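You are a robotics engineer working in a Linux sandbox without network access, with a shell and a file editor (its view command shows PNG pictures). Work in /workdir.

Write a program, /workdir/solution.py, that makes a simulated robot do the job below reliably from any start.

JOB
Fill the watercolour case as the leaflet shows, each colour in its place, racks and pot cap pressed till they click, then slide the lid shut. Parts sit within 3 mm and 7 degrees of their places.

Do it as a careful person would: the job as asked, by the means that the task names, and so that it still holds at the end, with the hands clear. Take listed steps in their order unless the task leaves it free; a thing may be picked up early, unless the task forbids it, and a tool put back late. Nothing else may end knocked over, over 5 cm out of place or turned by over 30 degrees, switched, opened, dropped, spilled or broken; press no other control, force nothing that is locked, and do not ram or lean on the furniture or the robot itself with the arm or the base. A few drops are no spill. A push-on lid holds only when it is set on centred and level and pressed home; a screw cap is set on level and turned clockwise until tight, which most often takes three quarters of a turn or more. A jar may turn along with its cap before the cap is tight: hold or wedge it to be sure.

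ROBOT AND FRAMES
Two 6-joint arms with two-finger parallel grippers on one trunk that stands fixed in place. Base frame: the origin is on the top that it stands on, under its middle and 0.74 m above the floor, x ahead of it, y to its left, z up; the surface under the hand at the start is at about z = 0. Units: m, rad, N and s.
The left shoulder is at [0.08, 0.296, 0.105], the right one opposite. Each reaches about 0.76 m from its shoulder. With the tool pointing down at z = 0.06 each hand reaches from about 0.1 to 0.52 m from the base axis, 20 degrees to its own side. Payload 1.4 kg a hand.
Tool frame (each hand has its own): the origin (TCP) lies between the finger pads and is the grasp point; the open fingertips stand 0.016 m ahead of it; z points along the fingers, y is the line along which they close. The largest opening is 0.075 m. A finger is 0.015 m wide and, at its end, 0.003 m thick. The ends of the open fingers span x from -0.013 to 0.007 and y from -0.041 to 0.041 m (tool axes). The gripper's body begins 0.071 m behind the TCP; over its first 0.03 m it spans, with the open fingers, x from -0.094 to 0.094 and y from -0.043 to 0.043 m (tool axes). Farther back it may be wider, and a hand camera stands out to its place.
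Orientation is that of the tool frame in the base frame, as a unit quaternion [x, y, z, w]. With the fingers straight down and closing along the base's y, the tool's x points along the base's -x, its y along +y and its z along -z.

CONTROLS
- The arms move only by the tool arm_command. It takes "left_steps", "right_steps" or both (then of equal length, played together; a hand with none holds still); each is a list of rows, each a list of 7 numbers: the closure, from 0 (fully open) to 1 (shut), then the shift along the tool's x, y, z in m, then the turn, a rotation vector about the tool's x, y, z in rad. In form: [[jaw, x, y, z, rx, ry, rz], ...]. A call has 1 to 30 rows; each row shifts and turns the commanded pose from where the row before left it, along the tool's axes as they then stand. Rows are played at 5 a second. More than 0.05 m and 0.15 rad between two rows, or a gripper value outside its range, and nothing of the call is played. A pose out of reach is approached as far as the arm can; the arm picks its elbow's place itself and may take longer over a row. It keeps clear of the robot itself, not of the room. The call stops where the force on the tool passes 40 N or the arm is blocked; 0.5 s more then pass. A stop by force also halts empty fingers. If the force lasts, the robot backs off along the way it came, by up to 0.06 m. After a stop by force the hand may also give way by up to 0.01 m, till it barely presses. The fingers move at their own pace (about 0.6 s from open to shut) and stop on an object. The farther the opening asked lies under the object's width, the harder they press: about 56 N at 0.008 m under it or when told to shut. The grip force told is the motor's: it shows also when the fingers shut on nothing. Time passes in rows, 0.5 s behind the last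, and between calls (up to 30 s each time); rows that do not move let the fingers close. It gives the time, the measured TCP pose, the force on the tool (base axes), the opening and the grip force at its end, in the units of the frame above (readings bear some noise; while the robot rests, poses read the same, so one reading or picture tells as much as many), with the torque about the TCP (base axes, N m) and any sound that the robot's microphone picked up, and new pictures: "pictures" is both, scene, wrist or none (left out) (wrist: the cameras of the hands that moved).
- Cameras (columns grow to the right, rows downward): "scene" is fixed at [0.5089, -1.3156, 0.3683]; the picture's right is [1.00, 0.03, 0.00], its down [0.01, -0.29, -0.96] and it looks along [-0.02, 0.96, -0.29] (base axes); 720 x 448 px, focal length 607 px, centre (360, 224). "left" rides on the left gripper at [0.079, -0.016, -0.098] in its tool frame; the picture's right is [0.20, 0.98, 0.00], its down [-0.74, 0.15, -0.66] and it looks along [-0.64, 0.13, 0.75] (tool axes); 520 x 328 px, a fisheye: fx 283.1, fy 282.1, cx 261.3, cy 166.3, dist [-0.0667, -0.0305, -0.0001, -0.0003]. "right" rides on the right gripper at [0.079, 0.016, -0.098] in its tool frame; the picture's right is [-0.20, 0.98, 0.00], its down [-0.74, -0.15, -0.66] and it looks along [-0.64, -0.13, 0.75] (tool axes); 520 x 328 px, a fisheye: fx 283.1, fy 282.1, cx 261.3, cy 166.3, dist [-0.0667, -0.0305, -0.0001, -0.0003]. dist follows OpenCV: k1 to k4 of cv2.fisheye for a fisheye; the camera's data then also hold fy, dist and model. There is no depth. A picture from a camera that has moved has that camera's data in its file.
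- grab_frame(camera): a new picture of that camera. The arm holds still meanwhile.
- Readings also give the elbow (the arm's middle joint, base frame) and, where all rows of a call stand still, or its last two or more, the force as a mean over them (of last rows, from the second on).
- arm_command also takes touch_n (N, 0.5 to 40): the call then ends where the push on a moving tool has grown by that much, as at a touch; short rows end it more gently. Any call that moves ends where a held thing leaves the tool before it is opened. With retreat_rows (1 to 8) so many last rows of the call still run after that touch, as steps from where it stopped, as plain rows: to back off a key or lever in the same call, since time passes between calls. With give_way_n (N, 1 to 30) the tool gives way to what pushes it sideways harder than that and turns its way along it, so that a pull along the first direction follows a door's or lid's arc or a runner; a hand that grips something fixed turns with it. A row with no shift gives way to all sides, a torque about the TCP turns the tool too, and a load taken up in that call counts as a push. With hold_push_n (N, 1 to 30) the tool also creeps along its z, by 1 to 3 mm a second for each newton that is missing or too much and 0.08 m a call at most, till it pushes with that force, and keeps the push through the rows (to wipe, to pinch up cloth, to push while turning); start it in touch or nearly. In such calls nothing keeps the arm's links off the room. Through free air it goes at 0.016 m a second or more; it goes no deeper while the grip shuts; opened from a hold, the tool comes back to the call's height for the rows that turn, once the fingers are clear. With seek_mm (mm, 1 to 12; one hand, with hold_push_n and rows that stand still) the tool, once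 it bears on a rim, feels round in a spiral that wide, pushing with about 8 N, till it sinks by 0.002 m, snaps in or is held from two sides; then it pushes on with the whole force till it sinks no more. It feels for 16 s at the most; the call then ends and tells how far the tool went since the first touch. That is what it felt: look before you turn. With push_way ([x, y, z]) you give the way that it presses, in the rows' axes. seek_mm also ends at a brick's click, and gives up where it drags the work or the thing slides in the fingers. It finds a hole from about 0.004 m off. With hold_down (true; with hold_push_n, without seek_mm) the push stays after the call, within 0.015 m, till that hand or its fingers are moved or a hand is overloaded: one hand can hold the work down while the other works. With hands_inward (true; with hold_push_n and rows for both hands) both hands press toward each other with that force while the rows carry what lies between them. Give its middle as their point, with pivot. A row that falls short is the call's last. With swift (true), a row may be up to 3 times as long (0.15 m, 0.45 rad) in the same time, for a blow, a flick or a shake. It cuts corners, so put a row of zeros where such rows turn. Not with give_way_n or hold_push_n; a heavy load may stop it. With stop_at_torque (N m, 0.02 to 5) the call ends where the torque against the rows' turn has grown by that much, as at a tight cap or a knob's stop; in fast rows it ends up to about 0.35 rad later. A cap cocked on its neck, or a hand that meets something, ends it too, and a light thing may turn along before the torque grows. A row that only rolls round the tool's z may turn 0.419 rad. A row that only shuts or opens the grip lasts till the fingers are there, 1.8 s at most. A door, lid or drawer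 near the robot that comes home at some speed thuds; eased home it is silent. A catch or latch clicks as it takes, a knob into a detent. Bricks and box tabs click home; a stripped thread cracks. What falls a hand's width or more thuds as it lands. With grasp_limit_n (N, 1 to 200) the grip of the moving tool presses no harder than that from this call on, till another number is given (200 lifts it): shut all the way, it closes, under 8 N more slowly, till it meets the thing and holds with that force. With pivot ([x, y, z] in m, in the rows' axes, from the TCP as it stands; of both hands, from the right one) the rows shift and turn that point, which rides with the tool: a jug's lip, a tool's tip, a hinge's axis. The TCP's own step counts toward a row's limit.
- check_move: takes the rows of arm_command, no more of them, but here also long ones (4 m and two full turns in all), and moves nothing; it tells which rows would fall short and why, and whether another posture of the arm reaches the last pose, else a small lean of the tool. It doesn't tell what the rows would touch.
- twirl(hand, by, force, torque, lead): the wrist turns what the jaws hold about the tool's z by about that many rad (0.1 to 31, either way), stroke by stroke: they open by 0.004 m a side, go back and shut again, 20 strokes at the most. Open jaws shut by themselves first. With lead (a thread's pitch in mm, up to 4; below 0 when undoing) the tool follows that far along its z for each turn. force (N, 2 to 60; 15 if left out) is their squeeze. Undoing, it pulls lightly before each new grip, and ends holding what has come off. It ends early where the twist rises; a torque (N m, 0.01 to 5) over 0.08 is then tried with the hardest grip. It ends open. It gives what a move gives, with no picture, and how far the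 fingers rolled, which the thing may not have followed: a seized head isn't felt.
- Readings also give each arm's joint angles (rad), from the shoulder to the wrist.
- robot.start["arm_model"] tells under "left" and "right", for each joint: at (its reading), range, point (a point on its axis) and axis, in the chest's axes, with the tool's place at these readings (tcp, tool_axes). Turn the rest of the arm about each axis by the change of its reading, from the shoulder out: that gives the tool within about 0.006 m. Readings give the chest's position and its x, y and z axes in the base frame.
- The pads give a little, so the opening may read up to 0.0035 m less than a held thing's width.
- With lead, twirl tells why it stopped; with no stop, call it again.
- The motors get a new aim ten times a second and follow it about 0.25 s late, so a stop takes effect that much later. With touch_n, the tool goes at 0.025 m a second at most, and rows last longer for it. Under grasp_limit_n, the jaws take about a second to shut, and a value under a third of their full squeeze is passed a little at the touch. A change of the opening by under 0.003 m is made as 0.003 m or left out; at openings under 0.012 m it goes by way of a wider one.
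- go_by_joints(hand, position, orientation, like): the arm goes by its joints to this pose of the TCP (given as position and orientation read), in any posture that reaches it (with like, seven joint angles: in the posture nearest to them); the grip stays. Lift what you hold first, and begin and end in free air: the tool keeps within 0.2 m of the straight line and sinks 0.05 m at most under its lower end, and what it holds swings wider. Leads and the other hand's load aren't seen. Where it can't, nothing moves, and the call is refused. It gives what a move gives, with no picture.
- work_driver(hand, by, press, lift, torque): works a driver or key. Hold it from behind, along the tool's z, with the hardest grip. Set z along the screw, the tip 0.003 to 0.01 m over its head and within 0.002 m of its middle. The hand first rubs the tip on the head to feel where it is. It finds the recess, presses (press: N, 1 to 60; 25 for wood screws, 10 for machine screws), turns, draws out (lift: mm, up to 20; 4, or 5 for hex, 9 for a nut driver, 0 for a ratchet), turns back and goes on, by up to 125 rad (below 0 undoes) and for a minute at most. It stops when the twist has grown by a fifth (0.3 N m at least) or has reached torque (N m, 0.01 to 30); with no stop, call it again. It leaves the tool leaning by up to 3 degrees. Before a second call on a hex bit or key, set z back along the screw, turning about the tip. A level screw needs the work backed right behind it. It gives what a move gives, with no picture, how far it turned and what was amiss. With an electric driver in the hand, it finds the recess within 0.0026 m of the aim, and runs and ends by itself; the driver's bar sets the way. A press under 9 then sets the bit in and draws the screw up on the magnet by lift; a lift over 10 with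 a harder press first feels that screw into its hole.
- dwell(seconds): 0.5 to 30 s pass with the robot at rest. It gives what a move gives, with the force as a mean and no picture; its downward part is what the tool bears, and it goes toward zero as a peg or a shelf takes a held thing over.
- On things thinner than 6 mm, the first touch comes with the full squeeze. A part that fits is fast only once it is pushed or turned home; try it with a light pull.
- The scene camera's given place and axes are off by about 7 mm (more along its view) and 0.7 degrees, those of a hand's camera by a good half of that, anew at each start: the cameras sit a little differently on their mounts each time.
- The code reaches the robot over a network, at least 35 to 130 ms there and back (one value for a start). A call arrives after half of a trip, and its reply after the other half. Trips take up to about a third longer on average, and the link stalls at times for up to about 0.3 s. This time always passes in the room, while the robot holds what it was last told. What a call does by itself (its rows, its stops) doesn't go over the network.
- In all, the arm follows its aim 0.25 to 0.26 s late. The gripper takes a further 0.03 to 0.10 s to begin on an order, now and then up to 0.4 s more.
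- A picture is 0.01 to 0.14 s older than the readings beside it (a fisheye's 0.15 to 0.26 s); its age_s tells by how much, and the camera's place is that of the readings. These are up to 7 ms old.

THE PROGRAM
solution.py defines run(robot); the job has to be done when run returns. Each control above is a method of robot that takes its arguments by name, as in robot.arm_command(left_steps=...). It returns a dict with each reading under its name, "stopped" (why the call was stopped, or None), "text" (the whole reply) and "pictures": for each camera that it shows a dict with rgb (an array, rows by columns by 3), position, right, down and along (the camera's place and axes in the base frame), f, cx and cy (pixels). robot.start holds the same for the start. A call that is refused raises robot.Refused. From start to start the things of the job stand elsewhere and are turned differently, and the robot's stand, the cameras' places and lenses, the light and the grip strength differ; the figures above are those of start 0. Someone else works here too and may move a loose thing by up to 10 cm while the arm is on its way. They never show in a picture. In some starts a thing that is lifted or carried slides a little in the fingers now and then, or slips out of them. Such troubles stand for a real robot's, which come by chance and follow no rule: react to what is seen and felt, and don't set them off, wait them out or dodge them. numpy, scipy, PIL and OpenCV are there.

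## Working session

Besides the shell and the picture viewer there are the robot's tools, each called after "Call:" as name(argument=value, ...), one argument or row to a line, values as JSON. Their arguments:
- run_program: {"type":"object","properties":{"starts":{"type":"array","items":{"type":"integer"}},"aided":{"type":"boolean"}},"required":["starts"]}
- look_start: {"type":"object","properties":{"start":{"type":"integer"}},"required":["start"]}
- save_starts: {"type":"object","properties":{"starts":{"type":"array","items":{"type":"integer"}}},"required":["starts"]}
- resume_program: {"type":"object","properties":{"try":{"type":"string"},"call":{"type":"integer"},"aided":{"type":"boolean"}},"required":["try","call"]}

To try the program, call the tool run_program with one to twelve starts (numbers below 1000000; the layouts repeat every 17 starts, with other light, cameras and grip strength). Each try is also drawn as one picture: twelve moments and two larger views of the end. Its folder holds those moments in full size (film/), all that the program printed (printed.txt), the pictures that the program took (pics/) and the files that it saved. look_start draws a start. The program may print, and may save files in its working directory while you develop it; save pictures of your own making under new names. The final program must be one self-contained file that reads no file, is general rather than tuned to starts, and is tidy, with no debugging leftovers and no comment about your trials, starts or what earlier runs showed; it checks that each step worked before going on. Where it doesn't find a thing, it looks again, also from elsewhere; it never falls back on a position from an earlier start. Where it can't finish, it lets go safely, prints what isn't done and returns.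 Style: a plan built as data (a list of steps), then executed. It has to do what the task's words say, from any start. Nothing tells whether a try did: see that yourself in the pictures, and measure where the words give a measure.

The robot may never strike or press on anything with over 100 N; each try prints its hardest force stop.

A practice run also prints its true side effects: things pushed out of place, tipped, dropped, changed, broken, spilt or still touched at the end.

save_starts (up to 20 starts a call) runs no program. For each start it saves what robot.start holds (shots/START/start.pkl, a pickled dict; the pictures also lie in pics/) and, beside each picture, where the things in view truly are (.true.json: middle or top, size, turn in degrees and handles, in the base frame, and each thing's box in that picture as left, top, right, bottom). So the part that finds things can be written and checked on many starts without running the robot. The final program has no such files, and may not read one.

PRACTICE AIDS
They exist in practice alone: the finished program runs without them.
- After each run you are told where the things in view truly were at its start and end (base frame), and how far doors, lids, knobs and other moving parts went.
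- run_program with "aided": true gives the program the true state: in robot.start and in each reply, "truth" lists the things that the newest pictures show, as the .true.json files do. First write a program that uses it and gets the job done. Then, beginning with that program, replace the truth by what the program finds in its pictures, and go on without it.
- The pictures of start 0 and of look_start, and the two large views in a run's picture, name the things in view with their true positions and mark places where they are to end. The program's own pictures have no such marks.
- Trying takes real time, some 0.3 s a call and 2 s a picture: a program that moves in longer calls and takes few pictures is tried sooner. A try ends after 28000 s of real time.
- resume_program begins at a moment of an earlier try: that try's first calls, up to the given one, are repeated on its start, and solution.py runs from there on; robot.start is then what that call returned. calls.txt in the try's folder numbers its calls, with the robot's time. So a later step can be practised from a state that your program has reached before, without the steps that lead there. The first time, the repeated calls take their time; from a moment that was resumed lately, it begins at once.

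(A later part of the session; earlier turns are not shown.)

```bash
cd /workdir && wc -l src/*.py && ls
```

```text
   246 src/a_geometry.py
   432 src/b_vision.py
   144 src/c_scene.py
   202 src/d_arm.py
    83 src/e_calibration.py
   145 src/f_parts.py
   192 src/g_room.py
   112 src/h_survey.py
   118 src/i_find.py
   181 src/j_grasps.py
   147 src/j_slides.py
   346 src/k_handler.py
   349 src/l_worker.py
    48 src/m_plan.py
  2745 total
R.pkl
bak
base.py
build.sh
cal.pkl
cal0.pkl
cal1.pkl
cal10.pkl
cal11.pkl
cal12.pkl
cal13.pkl
cal14.pkl
cal15.pkl
cal16.pkl
cal2.pkl
cal3.pkl
cal4.pkl
cal5.pkl
cal6.pkl
cal7.pkl
cal8.pkl
cal9.pkl
chk2.pkl
chk3.pkl
dbg.py
dbg2.py
dev.py
dl.py
ed.py
ex6.py
fake.py
fr.pkl
fr0.pkl
fr17.pkl
fr34.pkl
held.pkl
holds.pkl
lib.py
lst.py
mp.py
nn.sh
nt.sh
o1
o1.txt
o2
o2.txt
old
pics
room0.pkl
room1.pkl
room10.pkl
room11.pkl
room12.pkl
room13.pkl
room14.pkl
room15.pkl
room16.pkl
room2.pkl
room3.pkl
room4.pkl
room5.pkl
room6.pkl
room7.pkl
room8.pkl
room9.pkl
rp.py
runs
shots
sits.pkl
solution.py
src
start0
survey.pkl
t10.py
t15.py
t18.py
t19.py
t20.py
t21.py
t22.py
t23.py
t24.py
t25.py
t26.py
t27.py
t28.py
t29.py
t30.py
t31.py
t32.py
t33.py
t34.py
t35.py
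t36.py
t37.py
t38.py
t39.py
t40.py
t41.py
t42.py
t43.py
t44.py
t45.py
t46.py
t47.py
t48.py
t49.py
t50.py
t51.py
t52.py
t53.py
t54.py
t55.py
t56.py
t60.py
t61.py
t62.py
t63.py
t64.py
t65.py
t66.py
t67.py
t68.py
t69.py
t7.py
t70.py
t71.py
t72.py
t73.py
t74.py
t75.py
t76.py
t77.py
t78.py
t79.py
t80.py
t81.py
t82.py
t83.py
t84.py
t85.py
t86.py
t87.py
t88.py
t89.py
t90.py
vw.py
x1.py
x10.py
x11.py
x12.py
x13.py
x14.py
x15.py
x16.py
x17.py
x18.py
x19.py
x2.py
x20.py
x21.py
x22.py
x3.py
x4.py
x5.py
x6.py
x7.py
x8.py
x9.py
```

```bash
cd /workdir && cat src/l_worker.py src/m_plan.py
```

```text
# ---------------------------------------------------------------- the steps of the job

NUDGE_HEIGHT = 0.030
ALIGNED_NOISE = np.diag([0.0003] * 3 + [0.03, 0.03, 0.01]) ** 2
AWKWARD = 2.5       # a part that costs more to take is dragged nearer first


@dataclass
class Step:
    name: str
    action: object          # the Worker's method that does the step
    kind: Kind = None
    way: object = None      # the Worker's method that leads the part in
    seat: tuple = None      # in the case, in mm
    rim: float = 0.0        # how far over the seat the edge lies that the part has to pass, in mm
    colour: str = None
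    click: tuple = None     # where on the part to press it home, in mm
    leeway: tuple = (2.5, 2.5)      # how far beside and over its seat the part may seem to be once it is let go, in mm

    @property
    def T(self):
        return pose(MM * np.array(self.seat))


def entries(step):
    """The ways to lead a pan into its seat with one corner first, each as poses in the case, and their worth.

    The tilted part comes down beside its place till it touches, sweeps level till its low corner
    meets the seat's corner, and sinks. The last pose is the one that the corner then has.
    """
    half, dip = step.kind.half, min(step.rim + 0.3, 3.8)
    ways, worths = [], []
    for x, y, offset in zip(*combinations((1, -1), (1, -1), (-7.5, -5, -2.5))):
        corner, side = half * (x, y, 0), unit(np.array([x, y, 0]))
        drop = 0.54 * MM * dip * np.cross(UP, corner / half ** 2)
        stations = ((offset, 22, 1), (offset, 4, 1), (offset, -dip - 2, 1), (2, -dip - 2, 1), (7, -dip - 3.5, 1),
                    (5.5, -dip - 5.5, 1), (1, -dip - 5, 0), (0, -dip, 1))
        ways.append([step.T @ pose(corner + MM * (a * side + (step.rim + z) * UP)) @ rot(lean * drop) @ pose(-corner)
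                     for a, z, lean in stations])
        worths.append(-0.0008 * offset)
    return np.array(ways), np.array(worths)


class Worker(Handler):
    def __init__(self, robot):
        super().__init__(robot)
        self.done = {}      # by the name of each step that is done, the part that it seated

    def look_over(self, step):
        self.survey()

    def part_for(self, step):
        """The loose part that a step needs; a pan whose paint doesn't show will do till that is seen."""
        for last_look in (False, True):
            parts = [part for part in self.room.parts if part.kind is step.kind and part.seat is None and part.colour in (step.colour, None)]
            if parts:
                return min(parts, key=lambda part: (part.colour != step.colour, norm(part.middle - self.room.case.middle)))
            if last_look:
                raise Trouble(f"the {step.name} was not found")
            self.search()

    def install(self, step):
        """Bring a part to its seat, or within easy reach if it has none, by way of drags and regrasps where needed."""
        room = self.room
        for _ in range(12):
            part, seat, fitters = self.part_for(step), None, self.hands
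            if step.seat is None and remoteness(room, self.hands, part.kind, part.T) < 0.7:
                return part
            if step.seat is not None and part.colour == step.colour:
                fitters = [self.make_room()] if part.kind is LID_KIND else fitters
                seat = room.case.T @ step.T
            move = first_move(room, self.hands, part, seat, fitters)
            if (move is None or move.cost > AWKWARD) and self.bring_nearer(part):
                continue
            if move is None:
                raise Trouble(f"the {step.name} is out of reach")
            note("==", step.name, move.arm.name, move.last, "cost %.1f r %.2f" % (move.cost, norm(part.middle - move.arm.root * (1, 1, 0))),
                 "tilt %.0f>%.0f" % (tilt_of(move.start @ move.grasp.T @ DOWN) / DEG, tilt_of(move.end @ move.grasp.shut @ DOWN) / DEG),
                 "w %.0f c %.1f" % (move.grasp.width / MM, move.grasp.cost))
            if not self.approach(part, move):
                continue
            self.take(part, move)
            if not move.last:
                self.put(part, move)
            elif self.insert(part, move, step):
                return part
        raise Trouble(f"the {step.name} could not be brought home")

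    def insert(self, part, move, step):
        """Lead a held part into its seat; False if pictures from two sides then show it beside it."""
        arm, room = move.arm, self.room
        equal, arm.clicks = inv(room.case.T @ step.T) @ move.end, 0
        step.way(self, arm, step, equal, self.go(arm, hover(move.end @ inv(arm.hold))))
        views = [self.draw_back(arm)]
        if part.kind is LID_KIND:
            return True
        views.append(self.look_round(arm, part.middle, views))
        if not self.sits(part, step.T @ equal, self.aligned(views), step.leeway):
            return False
        if step.click:
            self.press(arm, part.T @ inv(equal), step)
            note("PRESSED", truth(part.kind.name, np.array(step.seat) + part.kind.middle / MM))
        part.seat = step.T @ equal
        room.put_case(room.case.T)
        return True

    def aligned(self, views):
        """Views of the case, shifted so that they agree on its place."""
        views = [copy(view) for view in views if view is not None]
        for view, case in zip(views, [self.spot_case(view) for view in views]):
            view.T = self.room.case.T @ inv(case) @ view.T
        return views

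    def sits(self, part, seat, views, leeway):
        """Whether aligned views show a part in its seat, or beside and over it by leeway mm at most."""
        kind, room = part.kind, self.room
        wanted, tops = room.case.T @ seat, kind.middle + kind.half * (UP + np.outer((1, -1), (kind is BRUSH_KIND, 0, 0)))
        found = max((examine(kind, wanted, views, spread, kind.upper_wire, ALIGNED_NOISE, hidden=room.behind_walls)
                     for spread in ((0.003, 0.003, 0.005, 0.1, 0.1, 0.1), (0.003, 0.003, 0.001, 0.01, 0.01, 0.04))),
                    key=lambda found: found.score)
        off = apply(found.T, tops) - apply(wanted, tops)
        note("SITS", part.colour or kind.name, "%.2f" % found.score, np.r_[off.mean(0) @ room.case.T[:3, :3], between(wanted, found.T)[3:] @ room.case.T[:3, :3]], truth(kind.name, apply(seat, kind.middle) / MM))
        if found.score < 0.35:
            raise Trouble(f"the {kind.name} is not to be seen in its place")
        part.T = found.T
        return bool(np.all(np.c_[norm(off[:, :2]), off[:, 2]] < MM * np.array(leeway)))

    def seated_off(self, arm, step, equal):
        """By a picture, the nudge from a seat to the held part."""
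        view = self.room.look(arm)
        self.spot_held(arm, view)
        with suppress(Trouble):
            self.spot_case(view, 0.003)
        off = between(np.eye(4), inv(self.room.case.T @ step.T) @ view.tool @ arm.hold @ inv(equal))
        note("OFF", off, arm.force, truth(step.kind.name, np.array(step.seat) + step.kind.middle / MM))
        return off

    def corner_in(self, arm, step, equal, view):
        """Draw a rack's low corner over the floor till it catches in the corner of its shallow recess, and lay the rack flat."""
        y = -np.sign(step.seat[1])
        for x in (1, -1) * 3:
            self.spot_held(arm, view)
            seat, corner = self.spot_case(view) @ step.T, step.kind.half * (x, y, 0)

            def lead(station, lean, *forces, **options):
                """Bring the corner to a station, in mm toward the recess's corner, with forces that way."""
                T = pose(corner + MM * np.multiply(station, (x, y, 1))) @ rot(lean * DEG * np.array([-8 * y, 4 * x, 0])) @ pose(-corner)
                arm.glide(seat @ T @ equal @ inv(arm.hold), point=apply(arm.hold @ inv(equal), corner),
                          forces=np.multiply(forces or [NO_FORCE], (x, y, 1)) @ seat[:3, :3].T, **options)

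            lead((-5, -7, 24), 1, still=0)
            lead((-5, -7, 6), 1, still=0)
            lead((-5, -7, 0), 1, NO_FORCE, (0, 0, -1), pace=0.003)
            lead((1, -6, 0), 1, (0.85, 0, -1), pace=0.002, still=0)
            lead((1, 1, 0), 1, (0.85, 0.85, -1), pace=0.002)
            lead((0.5, 0.5, 0), 0, (0.25, 0.25, -1.4), pace=0.004, still=2)
            if np.abs(self.seated_off(arm, step, equal)[:2]).max() < 0.0013:
                return self.let_go(arm, arm.grasp.width + 0.011)
            view = self.draw_back(arm)
        raise Trouble(f"the {step.name} would not go in")

    def tilt_in(self, arm, step, equal, view):
        """Lead a pan into its cell with one corner first."""
        room, part, tried = self.room, arm.held, np.zeros(12)
        for attempt in range(4):
            self.spot_held(arm, view)
            case = self.spot_case(view)
            ways, worths = entries(step)
            ways = case @ ways @ equal @ inv(arm.hold)
            load = np.c_[apply(arm.hold, part.kind.rim), np.zeros(len(part.kind.rim))]
            boxes = [box for box in room.boxes([part]) if (box[0][2, 3] + MM * box[2][2]) > MM * (step.seat[2] + step.rim + 1.5)]
            q = inverse(arm.root, ways)
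            gaps = [room.clearance(arm, q[:, [0, 1, 2, -1]], arm.gap, None, boxes).min(1) + 0.002,
                    room.low_gap(placed(ways[:, :3], load), boxes).min(1) - 0.0015]
            gaps = np.where(arm.slack(q).min(1) > 0.01, np.min(gaps, 0), -1)
            best = (np.minimum(gaps, 0.004) + 0.1 * gaps + worths - 0.0015 * tried).argmax()
            note("ways", best, "%.1f" % (gaps[best] / MM))
            if gaps[best] < -0.002:
                break
            way = ways[best, :-1]
            tried[best - best % 3:][:3] += 1
            arm.glide(*way[:2], still=0)
            arm.glide(way[2], pace=0.006)
            arm.glide(*shift(z=between(way[2], arm.tool)[2] + 0.0003) @ way[3:5], pace=0.005)
            arm.glide(*way[5:], pace=0.008, still=2)
            off = self.seated_off(arm, step, equal)
            if norm(off[:2]) < 0.002 and off[2] < 0.004 + 0.001 * attempt:
                return self.let_go(arm, arm.grasp.width + 0.011)
            view = self.draw_back(arm)
        raise Trouble(f"the {step.name} would not go in")

    def nudge_in(self, arm, step, equal, view):
        """Set a round part down a little beside its seat, where it tips in, and sweep it home with one finger."""
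        room, opening = self.room, arm.grasp.width + 0.008
        self.spot_held(arm, view)
        case = self.spot_case(view)
        tool = case @ step.T @ equal @ arm.grasp.shut
        bottom = tool @ arm.hold
        lowest = np.r_[bottom[:2, 3], apply(bottom, step.kind.rim)[:, 2].min()]
        down = pose(apply(case @ step.T, MM * step.rim * UP) - lowest) @ tool
        level_with = shift(z=apply(case, NUDGE_HEIGHT * UP)[2] - apply(down, TIP)[:, 2].min()) @ down
        sweeps = np.array([[pose(a * sign * tool[:3, 1]) @ T for a, T in ((-0.003, down), (-0.003, level_with), (0.0085, level_with))]
                           for sign in (1, -1)])
        boxes = room.boxes([arm.held] + [part for part in room.parts if part.kind is POT_KIND and step.kind is CAP_KIND])
        gaps = room.clearance(arm, inverse(arm.root, sweeps), opening, None, boxes).min(1)
        note("sweeps", gaps / MM)
        down, start, end = sweeps[gaps.argmax()]
        arm.glide(hover(down, 0.025), shift(z=0.008) @ down, shift(z=-0.003) @ down, pace=0.008, still=2)
        note("down", between(down, arm.tool), truth(step.kind.name, np.array(step.seat) + step.kind.middle / MM))
        self.let_go(arm, opening)
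        note("open", truth(step.kind.name, np.array(step.seat) + step.kind.middle / MM))
        arm.glide(start, end, shift(z=0.003) @ level_with, pace=0.005)

    def lay_in(self, arm, step, equal, view):
        """Lower the brush past the end wall, line it up over its forks and let it drop in."""
        forks = MM * np.array([[-69, 0, 0], [68, 0, 0]])
        self.spot_held(arm, view)
        seat = self.spot_case(view) @ step.T

        def tools(*stations):
            return [seat @ shift(MM * x, 0, MM * z) @ equal @ inv(arm.hold) for x, z in stations]

        arm.glide(*tools((6, 33), (6, 15)), still=2)
        for attempt in range(8):
            seat = self.spot_case(self.room.look(arm)) @ step.T
            arm.glide(*tools((3, 12), (0, 6), (-2, 1)), pace=0.006, still=2)
            off = apply(inv(seat) @ arm.tool @ arm.hold @ inv(equal), forks) - forks
            note("lay", off.ravel() / MM, truth("brush", step.seat), arm.force)
            if np.abs(off[:, 1]).max() < 0.0015 + 0.0002 * attempt:
                break
            arm.glide(shift(z=0.01) @ arm.tool, still=2)
        else:
            raise Trouble("the brush would not line up with its forks")
        arm.glide(*tools((-9, 1)), pace=0.006)
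        self.let_go(arm, arm.grasp.width + 0.008)

    def press(self, arm, T, step):
        """Press on a part at T with the shut fingers till it clicks."""
        room, point, arm.opening = self.room, apply(T, MM * np.array(step.click)), 0
        tools = pose(point) @ rot_z(heading(point - arm.root)) @ SLANTS
        tools = tools @ pose(-fingertip(tools))
        costs = tool_costs(room, arm, shift(z=0.003) @ tools, 0, room.boxes([part for part in room.parts if part.seat is None]))
        touch, before = tools[costs.argmin()], room.case.T
        touch = self.spot_case(self.go(arm, hover(touch))) @ inv(before) @ touch
        arm.glide(hover(touch, 0.012), shift(z=-0.001) @ touch)
        for force in (6, 12, 17, 22, 28):
            if not arm.clicks:
                arm.push(-force * UP, pace=0.01, still=2)
                note("press", force, between(touch, arm.tool), arm.force, arm.reply.get("heard"))
        arm.push(NO_FORCE, pace=0.01)
        arm.glide(hover(touch), still=2)
        if not arm.clicks:
            raise Trouble("there was no click")

    def make_room(self):
        """Drag the case to where the lid can be slid in; gives the arm to slide it with."""
        def best_arm(place):
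            return min(self.hands, key=lambda arm: entry_costs(arm, place))

        self.move_case(lambda places: np.min([entry_costs(arm, places) for arm in self.hands], 0),
                       lambda place, spare: lid_fits(self.room, best_arm(place), place, spare))
        return best_arm(self.room.case.T)

    def thread_in(self, arm, step, equal, view):
        """Feel one corner of the lid into its groove, swing the other in after it, and slide the lid half way."""
        room, lid = self.room, arm.held

        def tool_at(*station):
            return case @ lid_at(*station) @ inv(hold)

        def lead(*stations, forces=(NO_FORCE,), **options):
            """Lead the lid through stations with forces in the case's axes; gives where its corner is, as lid_at counts."""
            arm.glide(*(tool_at(*station) for station in stations), point=apply(hold, LID_CORNER), forces=forces @ case[:3, :3].T, **options)
            corner = apply(inv(case) @ arm.tool @ hold, LID_CORNER) / MM - GROOVE[0] * UP
            note("lead", np.array(stations[-1][:3]), corner, truth("lid"), arm.force)
            return corner

        for _ in range(4):
            self.spot_held(arm, view)
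            case, hold = room.case.T, arm.hold @ inv(equal)
            arm.glide(hover(tool_at(20)), pace=0.025, still=2)
            case = self.spot_case(room.look(arm))
            lead((116, LID[1], 22), pace=0.025, still=0)
            on_walls = lead((116, LID[1], 2, 0, 0, -2), forces=(NO_FORCE, -UP), pace=0.008, still=2)
            case = case @ shift(z=MM * (on_walls[2] + GROOVE[0] - CASE_HEIGHT))
            lead((116, LID[1], 18), (140, 56, 18, 8, 1))
            beside, bias = np.array([117, 60, 4.5, 8, 0.5]), np.zeros(5)
            for _ in range(4):
                miss = beside[:3] - lead(beside + bias + (4, -6, 6, 0, 0), beside + bias, pace=0.006)
                if np.abs(miss).max() < 1.2:
                    break
                bias[:3] += miss
            lead(bias + (117, 65, 4.5, 8, 0.5), forces=(NO_FORCE, (0, 1.5, 0)), pace=0.003)
            lead(bias + (117, 66, -2, 8, 0.5), forces=((0, 1.5, 0), (0, 1.5, -1.2)), pace=0.001)
            lead(bias + (117, 69, 0, 3, 0.5), forces=((0, 1.5, -1),), pace=0.002)
            lead(bias + (114, 69, 0, 0, 0.3), forces=((0, 1, -0.5),), pace=0.001)
            x, y, z = lead(bias + (104, 69, 0, -1, 0.3), forces=((0, 1, -0.5),), pace=0.001)
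            if x < 112 and abs(z) < 3:
                stations = [(ahead, y - 1, z + 0.5) for ahead in range(80, -41, -20)]
                able = arm.slack(inverse(arm.root, np.array([hover(tool_at(*station)) for station in stations]))) > 0.03
                x, y, z = lead(*stations[:max(1, np.cumprod(able).sum())], pace=0.01)
                rise = lead((x, y, z + 8), pace=0.004, still=2)[2] - lead((x, y, z - 2), pace=0.004, still=2)[2]
                note("RISE %.1f" % rise)
                if rise < 5:
                    lid.seat = lid_at(x) @ equal
                    return self.let_go(arm, arm.grasp.opening)
            lead((140, y - 2, z + 1), pace=0.008)
            view = self.draw_back(arm)
        raise Trouble("the lid would not enter its grooves")

    def shut(self, step):
        """Slide the lid along its grooves till a picture shows it home."""
        room = self.room
        lid = next(part for part in room.parts if part.kind is LID_KIND)
        for _ in range(5):
            room.put_case(room.case.T)
            view = self.look_round(self.busy, lid.middle, []) or room.look(self.busy)
            seen = inv(self.spot_case(view)) @ self.spot(lid, view)
            short = seen[0, 3] - LID_SHUT[0, 3]
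            note("LID", between(LID_SHUT, seen), truth("lid"))
            if abs(seen[1, 3]) > 0.005:
                raise Trouble("the lid is not in its grooves")
            lid.seat = shift(short) @ LID_SHUT @ rot_z(np.round(yaw_of(seen) / np.pi) * np.pi)
            if short < 0.0015:
                return lid
            room.put_case(room.case.T)
            path = shift(-np.linspace(0, short + 0.008, 3 + int(short / 0.012))) @ lid.seat
            end = inv(room.case.T) @ self.slide(lid, room.case.T @ path, 1.5)
            lid.seat[0, 3] = max(end[0, 3], LID_SHUT[0, 3])
            self.busy.glide(hover(self.busy.tool, 0.015), hover(self.busy.tool))
        raise Trouble("the lid would not shut")

    def tidy(self, step):
        """Drag a board that has been moved back to where it stood."""
        for board, home in zip(self.room.boards, self.homes):
            def astray(poses):
                return 60 * norm(poses[..., :3, 3] - home[:3, 3]) + 6 * np.abs(wrap(yaw_of(poses) - yaw_of(home)))

            while astray(board.T) > 2:
                drag = best_drag(self.room, self.hands, board, astray)
                if drag is None or board.drags > 9:
                    raise Trouble("a board could not be put back")
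                self.drag(drag)

    def rest(self, step):
        for arm in sorted(self.hands, key=lambda arm: arm is not self.busy):
            self.room.travel(arm, self.room.parked(arm))


# ---------------------------------------------------------------- the job, in the leaflet's order

PLAN = [
    Step("look over the bench", Worker.look_over),
    *(Step(f"{row} rack", Worker.install, RACK_KIND, Worker.corner_in, (*seat, 11), 2, click=(CELL_PITCH / 2, 0, RACK[2]))
      for row, seat in zip(("warm", "cool"), RACK_SEATS)),
    *(Step(f"{colour} pan", Worker.install, PAN_KIND, Worker.tilt_in,
           (RACK_SEATS[k // 5][0] + CELL_PITCH * (k % 5 - 2), RACK_SEATS[k // 5][1], 14), 7, colour)
      for k, colour in enumerate(PAINTS)),
    *(Step(f"{which} well", Worker.install, WELL_KIND, Worker.nudge_in, (*seat, 12.4), 6)
      for which, seat in zip(("inner", "outer"), WELL_SEATS)),
    Step("pot", Worker.install, POT_KIND, Worker.nudge_in, (*POT_SEAT, 12.4), 6, leeway=(2.5, 4)),
    Step("pot cap", Worker.install, CAP_KIND, Worker.nudge_in, (*POT_SEAT, 29.4), 7, click=(0, 0, CAP[1]), leeway=(2.5, 5)),
    Step("brush", Worker.install, BRUSH_KIND, Worker.lay_in, (-41.3, 0, 31), 4, leeway=(5.5, 9)),
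    Step("fetch the lid", Worker.install, LID_KIND),
    Step("put the boards back", Worker.tidy),
    Step("lid", Worker.install, LID_KIND, Worker.thread_in, (CASE_LENGTH + LID[0], 0, CASE_HEIGHT)),
    Step("shut the lid", Worker.shut),
    Step("take the hands away", Worker.rest),
]
TRIES = 7


def work(worker):
    """Do the first step that isn't done, over and over, till none is left or one has failed too often."""
    failures, troubled = Counter(), False
    while (steps := [step for step in PLAN if step.name not in worker.done]) and failures[steps[0].name] < TRIES:
        step = steps[0]
        try:
            if troubled:
                worker.recover()
            note("STEP", step.name, None if troubled else checkpoint(worker, "s%d" % PLAN.index(step)))
            worker.done[step.name], troubled = step.action(worker, step), False
        except Exception as trouble:
            note("EXC", "" if isinstance(trouble, Trouble) else traceback.format_exc(limit=-3))
            print(f"{step.name}: {trouble}")
            note("TROUBLE", step.name, trouble, checkpoint(worker, "t%d" % sum(failures.values())))
            failures[step.name] += 1
            troubled = True
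    return steps


def run(robot):
    worker = Worker(robot)
    left = work(worker)
    print("Not done: " + ", ".join(step.name for step in left) if left else "The case is filled and shut.")
```

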